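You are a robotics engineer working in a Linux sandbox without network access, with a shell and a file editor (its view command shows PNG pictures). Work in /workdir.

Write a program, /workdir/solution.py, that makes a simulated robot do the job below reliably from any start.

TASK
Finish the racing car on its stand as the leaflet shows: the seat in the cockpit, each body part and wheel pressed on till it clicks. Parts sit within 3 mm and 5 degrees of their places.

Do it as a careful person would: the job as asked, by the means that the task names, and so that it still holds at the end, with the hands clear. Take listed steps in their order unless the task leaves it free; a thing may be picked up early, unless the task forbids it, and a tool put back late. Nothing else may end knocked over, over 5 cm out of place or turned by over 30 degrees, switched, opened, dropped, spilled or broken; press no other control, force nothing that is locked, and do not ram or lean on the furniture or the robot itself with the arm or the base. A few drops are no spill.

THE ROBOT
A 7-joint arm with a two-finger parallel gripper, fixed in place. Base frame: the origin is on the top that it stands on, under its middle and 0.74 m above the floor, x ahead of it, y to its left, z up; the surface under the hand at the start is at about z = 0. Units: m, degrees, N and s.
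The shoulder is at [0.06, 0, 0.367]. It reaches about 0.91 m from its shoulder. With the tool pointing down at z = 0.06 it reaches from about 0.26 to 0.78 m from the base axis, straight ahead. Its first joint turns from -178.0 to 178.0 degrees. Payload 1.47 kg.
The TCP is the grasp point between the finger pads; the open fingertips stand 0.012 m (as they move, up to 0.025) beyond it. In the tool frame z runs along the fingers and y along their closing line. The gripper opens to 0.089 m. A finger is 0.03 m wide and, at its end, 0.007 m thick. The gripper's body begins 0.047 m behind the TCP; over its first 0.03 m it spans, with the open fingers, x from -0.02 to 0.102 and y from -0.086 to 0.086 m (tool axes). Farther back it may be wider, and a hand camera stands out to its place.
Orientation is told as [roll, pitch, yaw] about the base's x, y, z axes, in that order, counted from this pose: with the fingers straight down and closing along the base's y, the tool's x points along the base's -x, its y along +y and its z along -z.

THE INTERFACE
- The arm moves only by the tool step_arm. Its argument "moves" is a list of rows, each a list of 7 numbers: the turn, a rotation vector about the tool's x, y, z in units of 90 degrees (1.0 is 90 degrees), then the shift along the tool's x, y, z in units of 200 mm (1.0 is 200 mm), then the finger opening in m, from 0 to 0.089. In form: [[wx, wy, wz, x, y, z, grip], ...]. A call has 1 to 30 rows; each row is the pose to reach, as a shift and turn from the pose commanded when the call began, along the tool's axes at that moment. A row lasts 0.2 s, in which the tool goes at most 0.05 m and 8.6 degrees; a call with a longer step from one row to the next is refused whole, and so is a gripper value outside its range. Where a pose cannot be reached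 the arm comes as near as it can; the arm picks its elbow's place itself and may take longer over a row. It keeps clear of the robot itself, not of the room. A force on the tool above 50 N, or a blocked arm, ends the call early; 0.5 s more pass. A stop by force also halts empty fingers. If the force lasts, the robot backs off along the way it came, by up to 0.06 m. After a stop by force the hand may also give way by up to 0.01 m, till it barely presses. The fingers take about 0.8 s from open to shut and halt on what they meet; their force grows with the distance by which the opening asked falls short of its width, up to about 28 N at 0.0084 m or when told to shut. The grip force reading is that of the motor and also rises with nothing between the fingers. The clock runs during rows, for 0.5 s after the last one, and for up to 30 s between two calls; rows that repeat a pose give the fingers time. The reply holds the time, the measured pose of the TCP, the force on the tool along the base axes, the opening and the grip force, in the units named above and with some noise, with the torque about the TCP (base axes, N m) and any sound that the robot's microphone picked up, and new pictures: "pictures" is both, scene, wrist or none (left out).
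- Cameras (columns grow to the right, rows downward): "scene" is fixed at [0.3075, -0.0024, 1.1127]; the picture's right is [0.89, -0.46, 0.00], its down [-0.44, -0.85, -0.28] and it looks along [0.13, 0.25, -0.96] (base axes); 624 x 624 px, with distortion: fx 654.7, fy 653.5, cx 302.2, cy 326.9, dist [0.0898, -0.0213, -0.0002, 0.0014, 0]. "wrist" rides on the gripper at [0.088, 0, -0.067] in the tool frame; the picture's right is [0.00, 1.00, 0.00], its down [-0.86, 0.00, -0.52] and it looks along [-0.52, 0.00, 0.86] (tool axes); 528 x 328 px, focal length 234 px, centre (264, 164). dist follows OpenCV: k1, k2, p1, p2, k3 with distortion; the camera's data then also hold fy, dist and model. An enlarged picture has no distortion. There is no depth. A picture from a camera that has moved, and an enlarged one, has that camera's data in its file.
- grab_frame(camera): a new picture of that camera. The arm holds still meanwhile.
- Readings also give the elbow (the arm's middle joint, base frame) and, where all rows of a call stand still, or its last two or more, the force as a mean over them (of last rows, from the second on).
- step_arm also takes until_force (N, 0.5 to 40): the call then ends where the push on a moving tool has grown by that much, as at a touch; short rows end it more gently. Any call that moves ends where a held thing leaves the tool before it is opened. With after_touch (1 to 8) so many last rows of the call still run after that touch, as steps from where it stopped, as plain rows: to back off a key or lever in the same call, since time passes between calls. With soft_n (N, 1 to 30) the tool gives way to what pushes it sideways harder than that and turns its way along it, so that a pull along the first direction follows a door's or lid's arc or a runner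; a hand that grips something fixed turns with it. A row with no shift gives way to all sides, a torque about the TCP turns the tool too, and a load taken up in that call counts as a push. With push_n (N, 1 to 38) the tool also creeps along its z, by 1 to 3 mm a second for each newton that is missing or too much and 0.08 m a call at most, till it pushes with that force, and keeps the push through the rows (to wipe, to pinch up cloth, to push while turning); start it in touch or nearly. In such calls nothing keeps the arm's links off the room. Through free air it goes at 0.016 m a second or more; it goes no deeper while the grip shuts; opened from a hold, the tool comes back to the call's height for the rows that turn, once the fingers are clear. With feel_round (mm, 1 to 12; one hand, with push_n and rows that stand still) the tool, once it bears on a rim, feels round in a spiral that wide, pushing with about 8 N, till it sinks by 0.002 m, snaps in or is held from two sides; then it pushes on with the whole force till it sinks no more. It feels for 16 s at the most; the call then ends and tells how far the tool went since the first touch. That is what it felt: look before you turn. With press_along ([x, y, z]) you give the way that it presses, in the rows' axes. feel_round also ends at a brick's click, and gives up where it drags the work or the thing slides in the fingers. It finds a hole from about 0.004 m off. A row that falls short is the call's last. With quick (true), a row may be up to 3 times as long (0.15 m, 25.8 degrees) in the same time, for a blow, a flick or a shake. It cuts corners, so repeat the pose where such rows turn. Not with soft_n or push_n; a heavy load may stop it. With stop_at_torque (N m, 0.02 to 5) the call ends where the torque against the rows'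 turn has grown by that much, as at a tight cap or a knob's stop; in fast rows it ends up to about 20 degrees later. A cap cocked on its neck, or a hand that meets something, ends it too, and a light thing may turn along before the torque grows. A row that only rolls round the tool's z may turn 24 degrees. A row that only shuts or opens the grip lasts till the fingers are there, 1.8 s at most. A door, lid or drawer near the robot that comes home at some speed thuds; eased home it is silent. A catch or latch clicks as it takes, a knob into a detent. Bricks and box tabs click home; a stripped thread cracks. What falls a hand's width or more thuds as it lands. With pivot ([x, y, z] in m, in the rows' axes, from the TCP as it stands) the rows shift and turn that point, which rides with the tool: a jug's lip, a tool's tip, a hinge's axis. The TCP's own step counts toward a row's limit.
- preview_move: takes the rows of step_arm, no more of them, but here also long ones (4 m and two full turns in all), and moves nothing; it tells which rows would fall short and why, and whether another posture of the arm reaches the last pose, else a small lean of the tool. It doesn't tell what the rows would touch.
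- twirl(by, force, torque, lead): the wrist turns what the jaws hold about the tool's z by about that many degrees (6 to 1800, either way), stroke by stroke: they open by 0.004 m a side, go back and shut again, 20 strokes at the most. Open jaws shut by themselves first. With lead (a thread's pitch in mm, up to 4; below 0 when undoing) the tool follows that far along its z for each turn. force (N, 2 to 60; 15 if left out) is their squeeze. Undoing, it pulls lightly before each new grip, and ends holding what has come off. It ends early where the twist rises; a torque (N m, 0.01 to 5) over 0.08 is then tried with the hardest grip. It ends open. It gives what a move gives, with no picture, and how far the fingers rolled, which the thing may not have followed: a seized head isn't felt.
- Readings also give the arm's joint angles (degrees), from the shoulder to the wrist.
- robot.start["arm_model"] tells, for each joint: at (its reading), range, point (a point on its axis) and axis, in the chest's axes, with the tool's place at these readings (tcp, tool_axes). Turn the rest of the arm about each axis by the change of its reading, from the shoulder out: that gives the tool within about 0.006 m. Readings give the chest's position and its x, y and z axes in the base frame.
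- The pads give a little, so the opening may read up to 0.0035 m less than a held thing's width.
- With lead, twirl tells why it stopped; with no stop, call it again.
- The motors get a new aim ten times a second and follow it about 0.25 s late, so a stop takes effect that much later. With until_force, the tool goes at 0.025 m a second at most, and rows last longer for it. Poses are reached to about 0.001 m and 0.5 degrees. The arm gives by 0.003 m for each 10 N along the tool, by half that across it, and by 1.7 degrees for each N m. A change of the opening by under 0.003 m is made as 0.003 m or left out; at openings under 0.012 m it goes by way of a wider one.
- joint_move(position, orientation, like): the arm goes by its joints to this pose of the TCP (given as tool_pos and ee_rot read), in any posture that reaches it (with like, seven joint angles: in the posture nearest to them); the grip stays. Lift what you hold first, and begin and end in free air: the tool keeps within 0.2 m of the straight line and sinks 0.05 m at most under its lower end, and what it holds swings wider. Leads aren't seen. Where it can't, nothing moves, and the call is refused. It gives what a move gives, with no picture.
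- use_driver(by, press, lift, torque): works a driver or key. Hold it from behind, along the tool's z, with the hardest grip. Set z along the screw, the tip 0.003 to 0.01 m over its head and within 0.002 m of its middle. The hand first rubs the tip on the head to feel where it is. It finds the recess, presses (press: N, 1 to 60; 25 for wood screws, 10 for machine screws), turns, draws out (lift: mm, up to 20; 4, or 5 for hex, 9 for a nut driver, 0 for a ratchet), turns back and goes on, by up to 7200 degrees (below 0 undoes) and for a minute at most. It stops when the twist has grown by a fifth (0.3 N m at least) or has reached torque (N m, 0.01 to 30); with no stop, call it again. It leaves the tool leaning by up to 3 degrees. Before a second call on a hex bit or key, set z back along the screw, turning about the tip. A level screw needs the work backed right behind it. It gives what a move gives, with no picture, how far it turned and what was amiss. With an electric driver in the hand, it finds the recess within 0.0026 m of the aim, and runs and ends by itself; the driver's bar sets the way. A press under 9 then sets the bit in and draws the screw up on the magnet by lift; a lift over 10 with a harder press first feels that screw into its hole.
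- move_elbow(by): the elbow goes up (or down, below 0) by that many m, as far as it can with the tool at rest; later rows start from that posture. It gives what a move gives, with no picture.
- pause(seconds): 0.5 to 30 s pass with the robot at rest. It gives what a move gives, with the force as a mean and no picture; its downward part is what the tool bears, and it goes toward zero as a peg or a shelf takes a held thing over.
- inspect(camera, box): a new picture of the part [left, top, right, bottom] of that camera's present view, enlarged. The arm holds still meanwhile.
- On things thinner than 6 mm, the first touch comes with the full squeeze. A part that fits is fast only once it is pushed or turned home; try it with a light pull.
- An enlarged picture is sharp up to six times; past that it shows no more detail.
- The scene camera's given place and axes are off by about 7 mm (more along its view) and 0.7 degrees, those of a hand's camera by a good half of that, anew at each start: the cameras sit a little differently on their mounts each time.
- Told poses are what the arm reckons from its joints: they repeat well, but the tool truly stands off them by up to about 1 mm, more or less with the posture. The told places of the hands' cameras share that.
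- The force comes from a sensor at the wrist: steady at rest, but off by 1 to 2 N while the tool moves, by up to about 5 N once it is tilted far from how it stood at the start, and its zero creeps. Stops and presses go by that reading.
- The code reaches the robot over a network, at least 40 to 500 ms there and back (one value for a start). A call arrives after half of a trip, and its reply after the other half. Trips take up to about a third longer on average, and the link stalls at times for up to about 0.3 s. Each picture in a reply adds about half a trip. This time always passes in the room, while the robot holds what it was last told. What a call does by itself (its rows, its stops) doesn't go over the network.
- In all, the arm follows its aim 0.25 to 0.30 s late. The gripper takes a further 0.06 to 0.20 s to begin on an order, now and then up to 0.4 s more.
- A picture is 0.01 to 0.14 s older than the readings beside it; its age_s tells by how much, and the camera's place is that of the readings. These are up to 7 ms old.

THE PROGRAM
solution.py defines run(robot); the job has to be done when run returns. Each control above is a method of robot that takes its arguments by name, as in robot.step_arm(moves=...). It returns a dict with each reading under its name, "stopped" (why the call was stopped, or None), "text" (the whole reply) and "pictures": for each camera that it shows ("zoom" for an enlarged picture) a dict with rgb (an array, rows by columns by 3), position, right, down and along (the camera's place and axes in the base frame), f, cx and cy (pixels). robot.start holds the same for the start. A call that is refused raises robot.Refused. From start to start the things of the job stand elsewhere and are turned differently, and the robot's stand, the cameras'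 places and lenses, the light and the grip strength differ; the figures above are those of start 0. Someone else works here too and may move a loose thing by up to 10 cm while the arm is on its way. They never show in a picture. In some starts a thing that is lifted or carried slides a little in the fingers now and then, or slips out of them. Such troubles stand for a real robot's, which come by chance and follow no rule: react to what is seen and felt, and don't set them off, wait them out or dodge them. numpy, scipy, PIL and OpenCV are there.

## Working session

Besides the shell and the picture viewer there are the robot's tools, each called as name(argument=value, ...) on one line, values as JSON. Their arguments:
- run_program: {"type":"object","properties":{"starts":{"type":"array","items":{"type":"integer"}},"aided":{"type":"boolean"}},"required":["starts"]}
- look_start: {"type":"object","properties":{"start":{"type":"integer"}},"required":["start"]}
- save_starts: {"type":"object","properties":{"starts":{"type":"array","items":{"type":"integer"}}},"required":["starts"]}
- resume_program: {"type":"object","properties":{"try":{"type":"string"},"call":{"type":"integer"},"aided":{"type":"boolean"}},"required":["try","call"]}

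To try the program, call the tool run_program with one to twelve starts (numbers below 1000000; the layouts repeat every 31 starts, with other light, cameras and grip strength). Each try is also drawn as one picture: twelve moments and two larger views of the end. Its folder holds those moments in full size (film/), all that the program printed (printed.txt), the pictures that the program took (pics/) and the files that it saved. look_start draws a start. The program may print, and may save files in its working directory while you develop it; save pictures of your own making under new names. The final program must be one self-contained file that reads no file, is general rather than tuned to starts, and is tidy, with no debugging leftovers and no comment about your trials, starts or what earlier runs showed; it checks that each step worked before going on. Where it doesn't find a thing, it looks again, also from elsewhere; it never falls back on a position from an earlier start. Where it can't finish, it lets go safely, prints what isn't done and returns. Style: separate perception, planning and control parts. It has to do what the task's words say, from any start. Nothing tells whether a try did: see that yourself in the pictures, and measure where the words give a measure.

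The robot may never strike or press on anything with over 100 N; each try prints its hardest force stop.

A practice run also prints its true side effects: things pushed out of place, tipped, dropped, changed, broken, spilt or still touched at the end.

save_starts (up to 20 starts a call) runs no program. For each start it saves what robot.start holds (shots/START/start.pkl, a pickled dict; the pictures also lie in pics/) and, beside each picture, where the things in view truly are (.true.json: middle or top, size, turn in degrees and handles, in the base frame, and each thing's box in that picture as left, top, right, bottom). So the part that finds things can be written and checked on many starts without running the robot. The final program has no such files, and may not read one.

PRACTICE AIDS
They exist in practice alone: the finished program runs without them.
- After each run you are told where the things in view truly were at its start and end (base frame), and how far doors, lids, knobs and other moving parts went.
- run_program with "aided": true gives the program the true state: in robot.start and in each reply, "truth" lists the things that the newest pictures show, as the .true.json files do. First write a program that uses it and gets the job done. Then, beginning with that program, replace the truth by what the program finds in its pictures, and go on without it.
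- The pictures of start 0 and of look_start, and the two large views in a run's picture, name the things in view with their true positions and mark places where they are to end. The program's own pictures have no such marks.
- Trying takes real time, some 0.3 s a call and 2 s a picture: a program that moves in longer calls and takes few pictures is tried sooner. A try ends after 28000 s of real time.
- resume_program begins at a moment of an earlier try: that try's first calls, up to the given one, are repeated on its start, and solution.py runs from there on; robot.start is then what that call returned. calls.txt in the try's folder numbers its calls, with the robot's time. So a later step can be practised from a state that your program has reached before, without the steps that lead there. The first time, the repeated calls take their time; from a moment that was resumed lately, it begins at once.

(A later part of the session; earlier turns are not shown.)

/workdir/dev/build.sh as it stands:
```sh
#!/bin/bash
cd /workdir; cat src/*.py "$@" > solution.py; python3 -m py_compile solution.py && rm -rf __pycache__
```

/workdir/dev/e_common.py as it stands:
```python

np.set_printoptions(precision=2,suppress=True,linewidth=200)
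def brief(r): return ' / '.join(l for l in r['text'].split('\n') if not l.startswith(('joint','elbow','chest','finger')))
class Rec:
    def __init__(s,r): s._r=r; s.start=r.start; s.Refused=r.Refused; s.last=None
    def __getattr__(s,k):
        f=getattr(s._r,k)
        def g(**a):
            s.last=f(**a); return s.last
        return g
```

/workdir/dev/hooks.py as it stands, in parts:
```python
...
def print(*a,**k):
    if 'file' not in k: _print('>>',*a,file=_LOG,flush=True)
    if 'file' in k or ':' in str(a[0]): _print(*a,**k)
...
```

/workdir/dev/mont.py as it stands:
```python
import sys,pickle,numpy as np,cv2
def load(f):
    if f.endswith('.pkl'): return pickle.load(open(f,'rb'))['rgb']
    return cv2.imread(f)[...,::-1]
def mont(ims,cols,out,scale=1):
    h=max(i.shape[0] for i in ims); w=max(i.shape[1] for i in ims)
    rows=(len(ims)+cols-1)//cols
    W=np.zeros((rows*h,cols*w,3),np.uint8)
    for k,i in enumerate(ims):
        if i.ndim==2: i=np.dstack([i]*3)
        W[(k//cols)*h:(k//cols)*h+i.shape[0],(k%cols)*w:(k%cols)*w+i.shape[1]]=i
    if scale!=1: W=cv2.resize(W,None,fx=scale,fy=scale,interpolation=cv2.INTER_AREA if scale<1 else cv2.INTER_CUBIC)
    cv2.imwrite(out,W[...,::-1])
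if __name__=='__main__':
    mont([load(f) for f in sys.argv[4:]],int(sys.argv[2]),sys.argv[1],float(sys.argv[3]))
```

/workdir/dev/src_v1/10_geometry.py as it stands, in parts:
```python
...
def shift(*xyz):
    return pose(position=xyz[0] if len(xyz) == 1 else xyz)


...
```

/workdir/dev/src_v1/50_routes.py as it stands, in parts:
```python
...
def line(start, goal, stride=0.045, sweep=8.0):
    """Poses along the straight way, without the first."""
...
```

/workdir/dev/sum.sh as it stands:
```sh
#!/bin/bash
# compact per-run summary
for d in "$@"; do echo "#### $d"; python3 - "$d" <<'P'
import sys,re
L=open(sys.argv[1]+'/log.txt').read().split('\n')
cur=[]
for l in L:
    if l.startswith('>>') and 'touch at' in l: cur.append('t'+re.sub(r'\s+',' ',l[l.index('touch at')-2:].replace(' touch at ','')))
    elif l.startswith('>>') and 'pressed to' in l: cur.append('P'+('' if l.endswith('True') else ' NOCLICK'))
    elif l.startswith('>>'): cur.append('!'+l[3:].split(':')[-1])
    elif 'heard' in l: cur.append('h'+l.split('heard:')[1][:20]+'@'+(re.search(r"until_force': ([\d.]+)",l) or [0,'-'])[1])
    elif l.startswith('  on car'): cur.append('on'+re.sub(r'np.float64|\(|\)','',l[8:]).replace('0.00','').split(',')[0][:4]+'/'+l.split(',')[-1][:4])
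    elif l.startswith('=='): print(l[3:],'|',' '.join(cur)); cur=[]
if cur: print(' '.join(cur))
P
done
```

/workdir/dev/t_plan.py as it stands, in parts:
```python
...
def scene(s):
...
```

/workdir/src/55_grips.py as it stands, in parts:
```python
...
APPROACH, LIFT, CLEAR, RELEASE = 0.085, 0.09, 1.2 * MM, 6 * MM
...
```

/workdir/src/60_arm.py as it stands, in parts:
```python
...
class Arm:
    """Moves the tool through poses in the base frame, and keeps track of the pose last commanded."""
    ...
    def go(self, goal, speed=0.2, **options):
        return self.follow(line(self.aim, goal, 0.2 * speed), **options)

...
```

```bash
cd /workdir && for s in 0 4 6 8; do echo "### $s"; grep -B3 "has been moved" runs/017_start$s/log.txt | grep "fit#\|rec#" | cut -c1-200|head -12; done; dev/sum.sh runs/017_* | grep -i "noclick\|inf\|t4\|@3\|False"
```

```text
### 0
   fit#21 refine right pod sup 0.27 moved [-0.11 -4.22  0.01  0.    0.   16.66]
   rec#22 [-0.054, 0.246, 0.015] None
   rec#23 [-0.09, 0.17, 0.015] None
   fit#42 refine cowl sup 0.96 moved [-1.08 -0.25  0.11  0.02 -0.01  0.32]
   fit#43 refine cowl sup 0.00 moved [-0.25 -0.06 -0.    0.    0.   -2.47]
### 4
   fit#60 refine spoiler sup 0.88 moved [ 0.57  0.63  0.   -0.06  0.02  0.07]
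   fit#61 refine spoiler sup 0.04 moved [-0.99 -2.46  0.   -0.   -0.   -3.58]
   rec#73 [0.579, 0.376, 0.015] ('front wheel', [0.5843, 0.3757, 0.0228], -0.0, np.float64(1.0))
   fit#74 refine front wheel sup 0.71 moved [-0.53  0.06 -0.38  0.   -0.1  -0.4 ]
   rec#77 [0.365, 0.329, 0.015] None
   fit#78 refine front wheel sup 0.51 moved [ 0.63 -0.08  0.05  0.    0.08 -0.23]
   rec#82 [0.579, 0.376, 0.015] ('front wheel', [0.5842, 0.3756, 0.0229], 179.9, np.float64(1.0))
   fit#83 refine front wheel sup 0.62 moved [-0.29 -0.03 -0.26 -0.   -0.1  -0.42]
   rec#86 [0.365, 0.33, 0.015] None
   fit#87 refine front wheel sup 0.53 moved [ 0.3   0.05 -0.05  0.    0.08 -0.47]
   rec#91 [0.579, 0.376, 0.015] ('front wheel', [0.5842, 0.3756, 0.0228], -0.0, np.float64(1.0))
   fit#92 refine front wheel sup 0.67 moved [-0.62  0.13 -0.26 -0.   -0.1  -0.63]
### 6
   fit#12 refine seat sup 0.71 moved [ 0.17  0.14  0.01 -0.01  0.    0.55]
   rec#13 [0.7, 0.338, 0.015] None
   fit#15 refine seat sup 0.55 moved [ 0.5   0.15  0.01 -0.    0.    0.22]
   rec#16 [0.701, 0.338, 0.015] None
   rec#17 [0.847, 0.173, 0.015] None
   fit#19 refine seat sup 0.61 moved [-0.3   0.23  0.   -0.   -0.    0.31]
   rec#20 [0.7, 0.338, 0.015] None
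   rec#21 [0.847, 0.174, 0.015] None
   fit#23 refine seat sup 0.65 moved [-0.14  0.7  -0.    0.   -0.01  0.  ]
   rec#24 [0.7, 0.338, 0.015] None
   rec#25 [0.847, 0.174, 0.015] None
   fit#27 refine seat sup 0.62 moved [-0.12  0.84 -0.    0.01 -0.01 -0.75]
### 8
   fit#13 refine seat sup 0.85 moved [ 0.51 -0.4  -0.01  0.    0.    0.05]
   fit#14 refine seat sup 0.76 moved [-0.59 -1.4  -0.01  0.02 -0.   -6.39]
   fit#15 refine seat sup 0.93 moved [ 0.16  1.35 -0.03 -0.    0.01  6.67]
   fit#16 refine seat sup 0.83 moved [ 0.07  1.23 -0.03  0.01  0.    4.88]
   fit#64 refine spoiler sup 0.77 moved [-0.55 -0.06  0.06 -0.07 -0.04  0.02]
   fit#65 refine spoiler sup 0.03 moved [ 4.43 -4.99  0.    0.    0.    3.55]
tail spoiler True call 274 t 379.5 | t0[0.51 0.36 1.01] h snap@31.0 P on 045/ 0.7
left front wheel False call 864 t 1115.9 | ! it is nowhere to be seen ! it is nowhere to be seen ! it is nowhere to be seen ! it is nowhere to be seen ! it is nowhere to be seen ! it is nowhere to be seen
#### runs/017_start4
nose cone True call 212 t 416.9 | t0[ 0.32 -0.15 4.76] t2[ 0.13 -0.56 0.76] h snap@31.0 P on 013/ 0.8
right front wheel False call 319 t 577.5 | ! stopped on the way ! it has been moved ! it has been moved ! it has been moved ! it has been moved ! it has been moved
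seat False call 94 t 111.1 | ! it has been moved ! it has been moved ! it has been moved ! it has been moved ! it has been moved ! it has been moved
tail spoiler True call 217 t 354.9 | t0[ 0. -0.2 0.8] h snap@31.0 P on 069/ 0.5
tail spoiler True call 264 t 446.2 | ! it has been moved ! stopped on the way t0[0.29 0.81 1.38] h snap@31.0 P on 051/ 0.6
engine cowl True call 165 t 253.0 | t0[ 1.36 -0.38 5.94] t2[ 0.66 -0.08 1.34] h snap@31.0 P on 038/ 1.2
nose cone True call 217 t 341.6 | t0[0.66 0.5 2.45] h snap@31.0 P on 130/ 1.1
tail spoiler True call 243 t 384.0 | t0[0.22 0.14 1.17] h snap@31.0 P on 046/ 0.5
```

```bash
cd /workdir/runs && sed -n 259,270p 017_start2/calls.txt; python3 ../dev/mont.py ../v/a.png 3 1.15 017_start4/o074.jpg 017_start4/o078.jpg 017_start6/o012.jpg 017_start6/o013.jpg 017_start8/o013.jpg 017_start8/o014.jpg 017_start8/o015.jpg 017_start8/o016.jpg 017_start2/o079.jpg
```

```text
259 392.4 s step_arm
260 393.9 s step_arm
261 394.1 s inspect
262 396.8 s step_arm
263 398.2 s step_arm
264 399.4 s step_arm
265 401.5 s step_arm
266 401.7 s preview_move
267 406.4 s step_arm
268 408.4 s step_arm
269 410.4 s joint_move
270 410.6 s grab_frame
```

View /workdir/v/a.png

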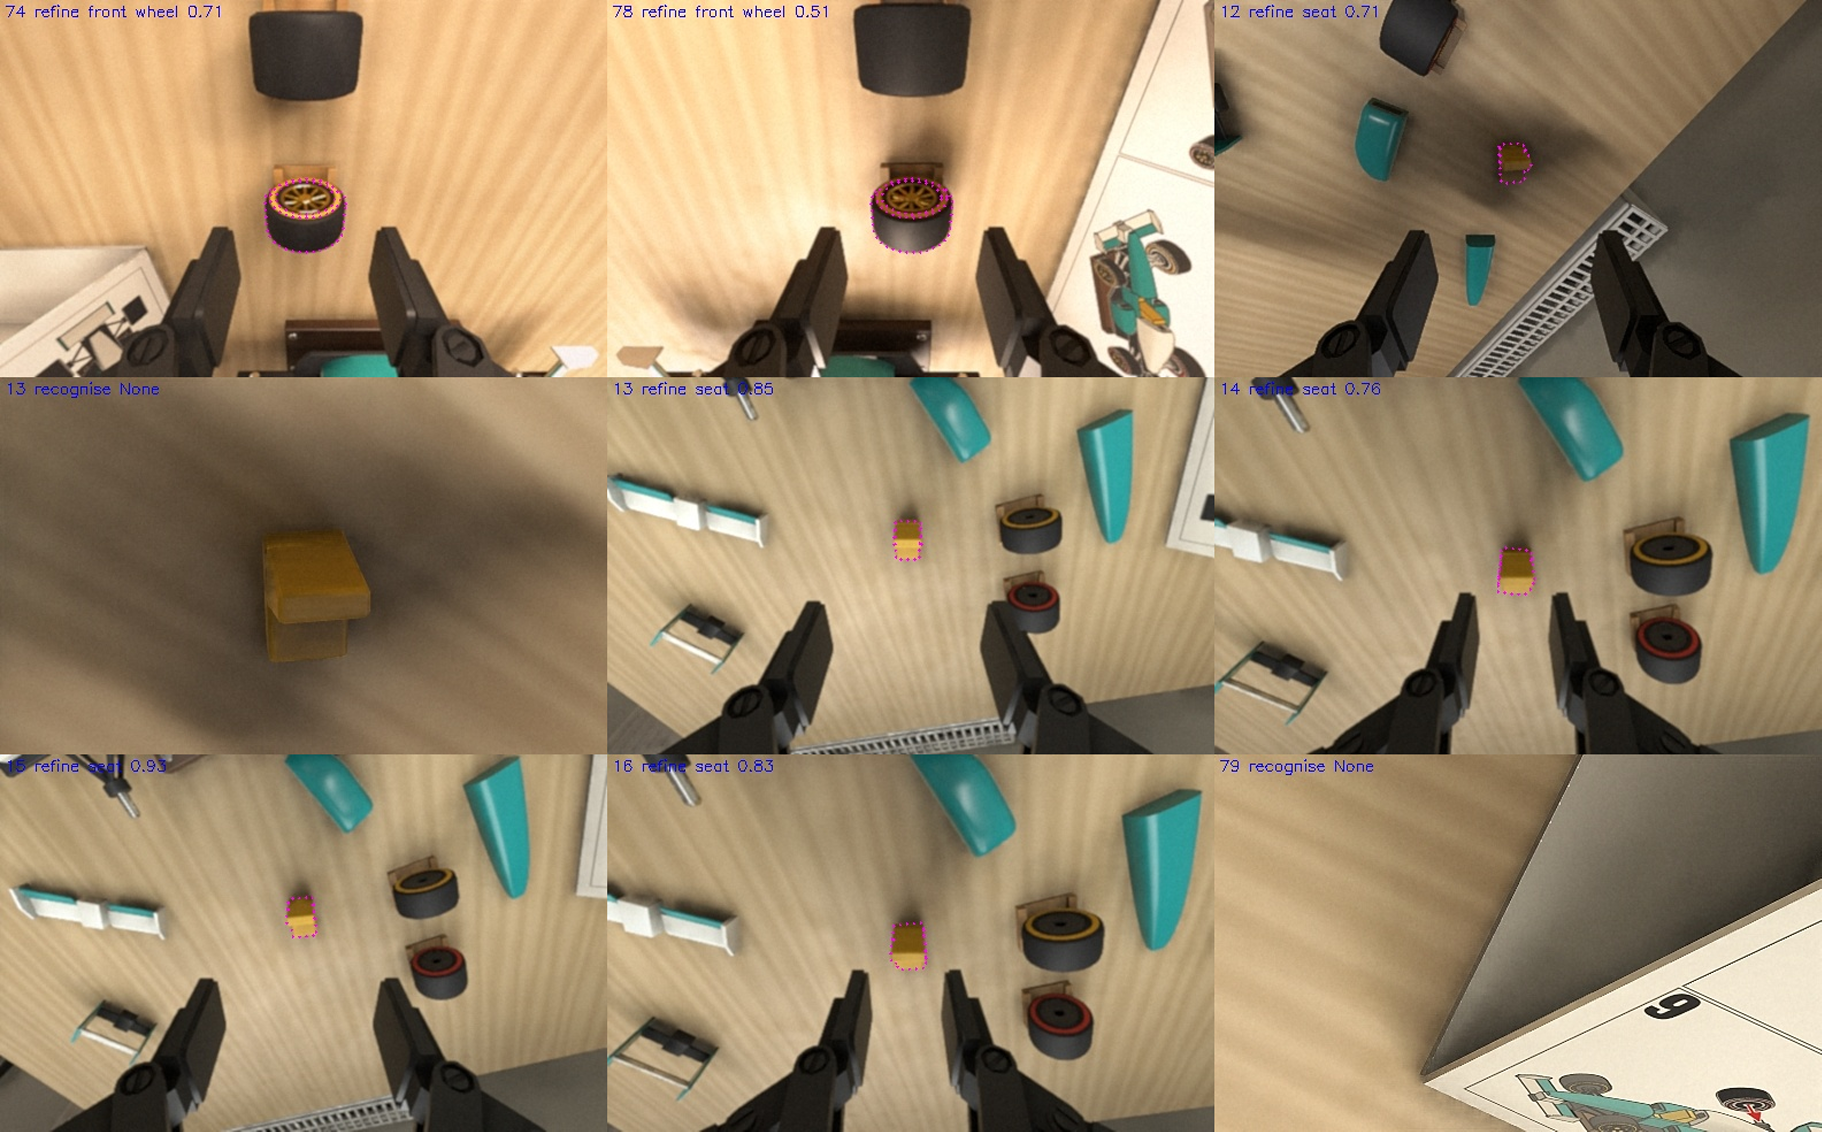

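```bash
cd /workdir && cat > dev/e1.py <<'E'
def run(robot):
    robot=Rec(robot); arm=Arm(robot); arm.grip=0.0
    print(arm.tool[:3,3])
    arm.go(shift(0,0,LIFT-0.045)@arm.aim,0.1); print(brief(robot.last))
    for k in range(8):
        r=robot.grab_frame(camera='scene'); print(r.get('t'),[l for l in r['text'].split('\n') if 'heard' in l])
        if k>3: robot.pause(seconds=0.5)
E
dev/build.sh dev/e_common.py dev/e1.py
```

```text
(no output)
```

resume_program(try="017_start2", call=262)

```text
start 2: the program ran to its end; ended at 405 s after 13 calls; force stops 0; side effects: rc front on the floor; picture: runs/018_start2/film.png
truly, at the start (base frame, m): racing seat middle [0.19, 0.248, 0.018], turned -37.0 degrees; front aerofoil middle [0.468, 0.084, 0.008], turned -136.0 degrees; nose cone middle [0.5, 0.296, 0.009], turned -62.0 degrees; left side pod middle [0.015, 0.461, 0.012], turned 134.0 degrees; right side pod middle [0.347, 0.178, 0.012], turned -66.0 degrees; engine cowl middle [0.462, 0.2, 0.018], turned 85.0 degrees; tail spoiler middle [0.69, 0.33, 0.021], turned 78.0 degrees; yellow-ringed slick tyre middle [0.156, 0.375, 0.024], turned 0.0 degrees; red-ringed slick tyre middle [0.08, 0.375, 0.024], turned 0.0 degrees; yellow-ringed slick tyre middle [0.484, 0.375, 0.024], turned 0.0 degrees; red-ringed slick tyre middle [0.56, 0.375, 0.024], turned 0.0 degrees; car leaflet middle [0.325, 0.563, 0.133], turned 0.0 degrees
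truly, at the end (base frame, m): racing seat middle [0.32, 0.3, 0.056], turned -1.0 degrees; front aerofoil middle [0.32, 0.183, 0.041], turned 0.0 degrees; nose cone middle [0.32, 0.225, 0.059], turned 0.0 degrees; left side pod middle [0.292, 0.333, 0.046], turned 0.0 degrees; right side pod middle [0.349, 0.333, 0.046], turned 0.0 degrees; engine cowl middle [0.32, 0.372, 0.068], turned 0.0 degrees; tail spoiler middle [0.32, 0.442, 0.071], turned 0.0 degrees; yellow-ringed slick tyre middle [0.156, 0.375, 0.024], turned 0.0 degrees; red-ringed slick tyre middle [0.08, 0.375, 0.024], turned 0.0 degrees; red-ringed slick tyre middle [0.56, 0.375, 0.024], turned 0.0 degrees; car leaflet middle [0.325, 0.563, 0.133], turned 0.0 degrees
[0.49 0.38 0.08]
t: 398.2 / tool_pos: [0.4868, 0.3762, 0.128] / ee_rot: [0.1, 0.1, -179.9] / force: [0.0, -0.1, 0.1] / moment: [0.03, 0.0, 0.01] / gripper_width: 0.0227 / stopped in row 3: the held thing left the tool; the commanded pose is now the measured one
None []
None []
None []
None []
None []
None []
None []
None []
```

```bash
cd /workdir && cat runs/018_start2/calls.txt | tail -14; ls runs/018_start2/pics; python3 - <<'E'
import cv2,glob,numpy as np
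fs=sorted(glob.glob('runs/018_start2/pics/*scene.png'))[-8:]
ims=[cv2.imread(f) for f in fs]
cv2.imwrite('v/a.png',cv2.resize(np.vstack([np.hstack(ims[:4]),np.hstack(ims[4:8])]),None,fx=0.75,fy=0.75,interpolation=cv2.INTER_AREA))
E
```

```text
262 396.8 s step_arm
263 398.2 s step_arm
264 398.4 s grab_frame
265 398.7 s grab_frame
266 399.0 s grab_frame
267 399.3 s grab_frame
268 399.6 s grab_frame
269 400.9 s pause
270 401.1 s grab_frame
271 402.4 s pause
272 402.6 s grab_frame
273 403.8 s pause
274 404.0 s grab_frame
275 405.3 s pause
304_scene.json
304_scene.png
305_scene.json
305_scene.png
306_scene.json
306_scene.png
307_scene.json
307_scene.png
308_scene.json
308_scene.png
310_scene.json
310_scene.png
312_scene.json
312_scene.png
314_scene.json
314_scene.png
```

View /workdir/v/a.png

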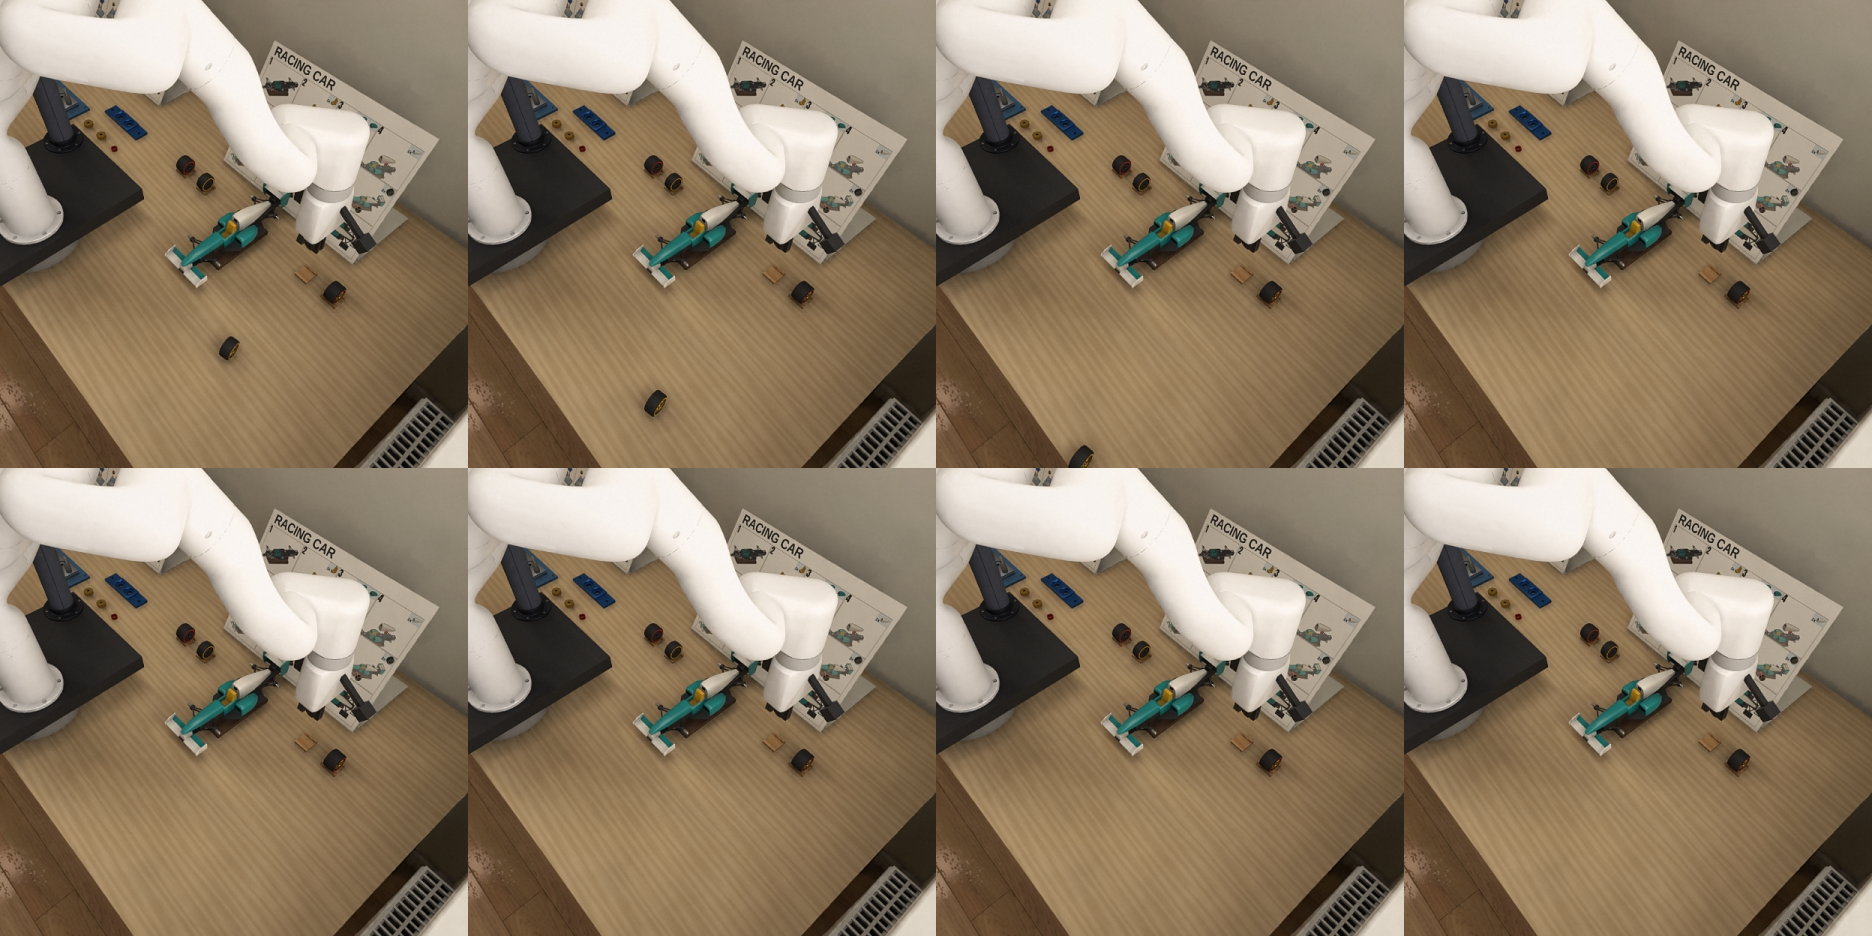

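```bash
cd /workdir && cat > dev/e1.py <<'E'
def run(robot):
    robot=Rec(robot); arm=Arm(robot); arm.grip=0.0
    t0=arm.tool.copy()
    arm.go(shift(0,0,0.027)@t0,0.05); print(arm.stopped)
    poses=line(arm.aim,shift(-0.02,-0.14,0.027)@t0,0.016)
    rows=arm.rows(poses)
    for r in rows[3:]: r[6]=0.06
    print(brief(robot.step_arm(moves=rows)))
    for k in range(4):
        robot.grab_frame(camera='scene'); robot.pause(seconds=1.0)
E
dev/build.sh dev/e_common.py dev/e1.py
```

```text
(no output)
```

resume_program(try="017_start2", call=261)

```text
start 2: the program ran to its end; ended at 406 s after 10 calls; force stops 0; side effects: none; picture: runs/019_start2/film.png
truly, at the start (base frame, m): racing seat middle [0.19, 0.248, 0.018], turned -37.0 degrees; front aerofoil middle [0.468, 0.084, 0.008], turned -136.0 degrees; nose cone middle [0.5, 0.296, 0.009], turned -62.0 degrees; left side pod middle [0.015, 0.461, 0.012], turned 134.0 degrees; right side pod middle [0.347, 0.178, 0.012], turned -66.0 degrees; engine cowl middle [0.462, 0.2, 0.018], turned 85.0 degrees; tail spoiler middle [0.69, 0.33, 0.021], turned 78.0 degrees; yellow-ringed slick tyre middle [0.156, 0.375, 0.024], turned 0.0 degrees; red-ringed slick tyre middle [0.08, 0.375, 0.024], turned 0.0 degrees; yellow-ringed slick tyre middle [0.484, 0.375, 0.024], turned 0.0 degrees; red-ringed slick tyre middle [0.56, 0.375, 0.024], turned 0.0 degrees; car leaflet middle [0.325, 0.563, 0.133], turned 0.0 degrees
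truly, at the end (base frame, m): front aerofoil middle [0.32, 0.183, 0.041], turned 0.0 degrees; nose cone middle [0.32, 0.225, 0.059], turned 0.0 degrees; tail spoiler middle [0.32, 0.442, 0.071], turned 0.0 degrees; yellow-ringed slick tyre middle [0.526, 0.333, 0.01], turned 87.0 degrees; red-ringed slick tyre middle [0.56, 0.375, 0.024], turned 0.0 degrees; car leaflet middle [0.325, 0.563, 0.133], turned 0.0 degrees
None
t: 398.1 / tool_pos: [0.4668, 0.2364, 0.065] / ee_rot: [0.2, 0.0, -179.8] / force: [0.1, 0.2, 0.3] / moment: [-0.02, 0.0, 0.01] / gripper_width: 0.0595
```

```bash
cd /workdir && cat > dev/e1.py <<'E'
def run(robot):
    robot=Rec(robot); arm=Arm(robot); arm.grip=0.089
    arm.go(shift(0,0,0.2)@arm.aim)
    robot.grab_frame(camera='wrist'); robot.inspect(camera='wrist',box=[164,100,364,260])
    t0=arm.aim.copy()
    goal=shift(0.5,0.25,0)@t0
    r=robot.step_arm(moves=arm.rows(line(arm.aim,goal))); print(goal[:3,3],brief(r),r['stopped'])
    r=robot.step_arm(moves=[[0,0,0,0,0,0,0.089]]*2); print(brief(r))
    r=robot.step_arm(moves=[[0,0,0,0.1,0,0,0.089]]*2); print(brief(r))
    print(r.keys())
E
dev/build.sh dev/e_common.py dev/e1.py
```

```text
(no output)
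```

resume_program(try="019_start2", call=271)

```text
start 2: the program ran to its end; ended at 413 s after 6 calls; force stops 0; side effects: none; picture: runs/020_start2/film.png
truly, at the start (base frame, m): racing seat middle [0.19, 0.248, 0.018], turned -37.0 degrees; front aerofoil middle [0.468, 0.084, 0.008], turned -136.0 degrees; nose cone middle [0.5, 0.296, 0.009], turned -62.0 degrees; left side pod middle [0.015, 0.461, 0.012], turned 134.0 degrees; right side pod middle [0.347, 0.178, 0.012], turned -66.0 degrees; engine cowl middle [0.462, 0.2, 0.018], turned 85.0 degrees; tail spoiler middle [0.69, 0.33, 0.021], turned 78.0 degrees; yellow-ringed slick tyre middle [0.156, 0.375, 0.024], turned 0.0 degrees; red-ringed slick tyre middle [0.08, 0.375, 0.024], turned 0.0 degrees; yellow-ringed slick tyre middle [0.484, 0.375, 0.024], turned 0.0 degrees; red-ringed slick tyre middle [0.56, 0.375, 0.024], turned 0.0 degrees; car leaflet middle [0.325, 0.563, 0.133], turned 0.0 degrees
truly, at the end (base frame, m): racing seat middle [0.32, 0.3, 0.056], turned -1.0 degrees; front aerofoil middle [0.32, 0.183, 0.041], turned 0.0 degrees; nose cone middle [0.32, 0.225, 0.059], turned 0.0 degrees; left side pod middle [0.292, 0.333, 0.046], turned 0.0 degrees; right side pod middle [0.349, 0.333, 0.046], turned 0.0 degrees; engine cowl middle [0.32, 0.372, 0.068], turned 0.0 degrees; tail spoiler middle [0.32, 0.442, 0.071], turned 0.0 degrees; yellow-ringed slick tyre middle [0.156, 0.375, 0.024], turned 0.0 degrees; red-ringed slick tyre middle [0.08, 0.375, 0.024], turned 0.0 degrees; yellow-ringed slick tyre middle [0.526, 0.333, 0.01], turned 87.0 degrees; red-ringed slick tyre middle [0.56, 0.375, 0.024], turned 0.0 degrees
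[0.97 0.48 0.26] t: 410.6 / tool_pos: [0.6803, 0.3426, 0.2641] / ee_rot: [0.2, 0.1, -179.8] / force: [0.3, -0.1, 0.1] / moment: [0.03, 0.03, 0.0] / gripper_width: 0.0883 / out of reach, approached as far as the arm can: row 6 (row 6: the arm is stretched; short by 0.02 m and 0.0 degrees) None
t: 411.7 / tool_pos: [0.6803, 0.3425, 0.2643] / ee_rot: [0.2, 0.1, -179.8] / force: [0.0, 0.0, 0.2] / mean force: [-0.16, 0.08, 0.26] / moment: [0.0, -0.02, 0.0] / gripper_width: 0.0883
t: 412.6 / tool_pos: [0.6817, 0.3418, 0.2641] / ee_rot: [0.0, 0.3, -179.9] / force: [-0.5, -0.3, 0.2] / moment: [0.05, -0.09, 0.0] / gripper_width: 0.0883 / out of reach, approached as far as the arm can: row 1 (row 1: the arm is stretched; short by 0.019 m and 0.0 degrees)
dict_keys(['stopped', 'text', 't', 'tool_pos', 'ee_rot', 'force', 'moment', 'gripper_width', 'finger_force', 'joint angles', 'elbow', 'out of reach, approached as far as the arm can', "joints allow a turn about the tool's z of", 'chest position', 'chest axes', 'pictures'])
```

```bash
cd /workdir && cat dev/lib.py dev/t_plan.py && ls runs/020_start2/pics && python3 - <<'E'
import glob,json,cv2,numpy as np
fs=sorted(glob.glob('runs/020_start2/pics/*.png'))[-2:]
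print(fs)
d=sorted(glob.glob('runs/016_start5/pics/*wrist.png'))
ims=[cv2.imread(f) for f in fs]+[cv2.imread('runs/016_start5/o093.jpg'),cv2.imread('runs/016_start5/o094.jpg')]
ims=[cv2.resize(i,(792,492),interpolation=cv2.INTER_CUBIC) for i in ims]
cv2.imwrite('v/a.png',np.vstack([np.hstack(ims[:2]),np.hstack(ims[2:])]))
E
```

```text
import glob,pickle,sys,os,time,json,numpy as np,cv2
np.set_printoptions(precision=3,suppress=True,linewidth=200)
for f in sorted(glob.glob('/workdir/src/*.py')):
    exec(compile(open(f).read(),f,'exec'))
from mont import mont
NAMES={'racing seat':'seat','right side pod':'right pod','left side pod':'left pod','engine cowl':'cowl','front aerofoil':'aerofoil','nose cone':'nose','tail spoiler':'spoiler','yellow-ringed slick tyre':'front wheel','red-ringed slick tyre':'rear wheel'}
def overlay(view,bodies,scale=1,others=()):
    im=cv2.resize(view.rgb.astype(np.uint8),None,fx=scale,fy=scale,interpolation=cv2.INTER_CUBIC)
    for b in bodies:
        if b.name in('hand','stand'):
            for ring,_ in silhouettes(view,b): cv2.polylines(im,[(ring*scale).clip(-3000,3000).astype(np.int32)],True,(0,255,0),1)
            continue
        o=Outline(view,b.solids,inverse(view.camera)@b.pose,[(c.solids,inverse(view.camera)@c.pose) for c in list(bodies)+list(others) if c is not b],4)
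        for p in o.pixels: cv2.circle(im,tuple(int(v*16) for v in p*scale*1.0-0.5),12,(255,0,255),-1,8,4)
    return im
def load_pic(f):
    d=json.load(open(f[:-4]+'.json')); d['rgb']=cv2.imread(f)[...,::-1].copy(); return d
from lib import *
from layouts import things
def scene(s):
    T=things(s); ty=[t for t in T if 'tyre' in t['name']]; c=np.mean([t['centre'][:2] for t in ty],0); ref=shift(*c,0)@turn(EZ,ty[0]['yaw'])@shift(0,-0.06,0)
    loose=[]; leaf=Body('leaflet',LEAFLET,ref@shift(0,0.16,0))
    for t in T:
        P=shift(*t['centre'][:2],0.0234 if 'tyre' in t['name'] else 0)@turn(EZ,t['yaw'])
        if 'tyre' in t['name'] and (inverse(ref)@P)[0,3]<0: P=P@turn(EZ,180)
        if t['name'] in NAMES: loose.append(Body(NAMES[t['name']],SHAPES[NAMES[t['name']]],P))
        if t['name']=='car leaflet': leaf=Body('leaflet',LEAFLET,P@shift(0,-0.0965-0.006,0))
    return Body('chassis',CHASSIS,ref),leaf,loose
if __name__=='__main__':
  for s in map(int,sys.argv[1:]) if len(sys.argv)>1 else range(31):
    st=pickle.load(open(f'../shots/{s}/start.pkl','rb')); P=Planner(st); car,leaf,loose=scene(s); out=[]; t0=time.time()
    for w in STEPS:
        c=[b for b in loose if b.name==w.part and (not is_wheel(b) or ((inverse(car.pose)@b.pose)[0,3]>0)==(w.pose[0,3]>0))]
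        if c:
            b=c[0]; loose.remove(b); obs=loose+[leaf,ROBOT_STAND]; k=P.pick(b,w,car,obs)
            if k is None: out.append(f'{w.title}: NONE')
            else:
                note=''
                if k.grip.key[1]!=0 or k.grip.key[3:]!=(0,0,0): note+=str(k.grip.key[1:]).replace(' ','')
                if k.draw.any(): note+=f' draw{np.linalg.norm(k.draw)*1000:.0f}'
                if not k.ready: note+=' stage' if P.spare_spot(in_hand(b,k.grip.tool),k.grip.width,w,car,obs,b.middle) is not None else ' NOSPOT'
                if note: out.append(f'{w.title.split()[-1] if "wheel" not in w.title else w.title}:{note}')
        car=Body('chassis',car.solids+[Solid(x.stuff,carry(w.pose,x.points)/MM,x.plain) for x in SHAPES[w.part]],car.pose)
    print(s,'; '.join(out),f'[{time.time()-t0:.1f}s]',flush=True)
315_wrist.json
315_wrist.png
316_zoom.json
316_zoom.png
['runs/020_start2/pics/315_wrist.png', 'runs/020_start2/pics/316_zoom.png']
```

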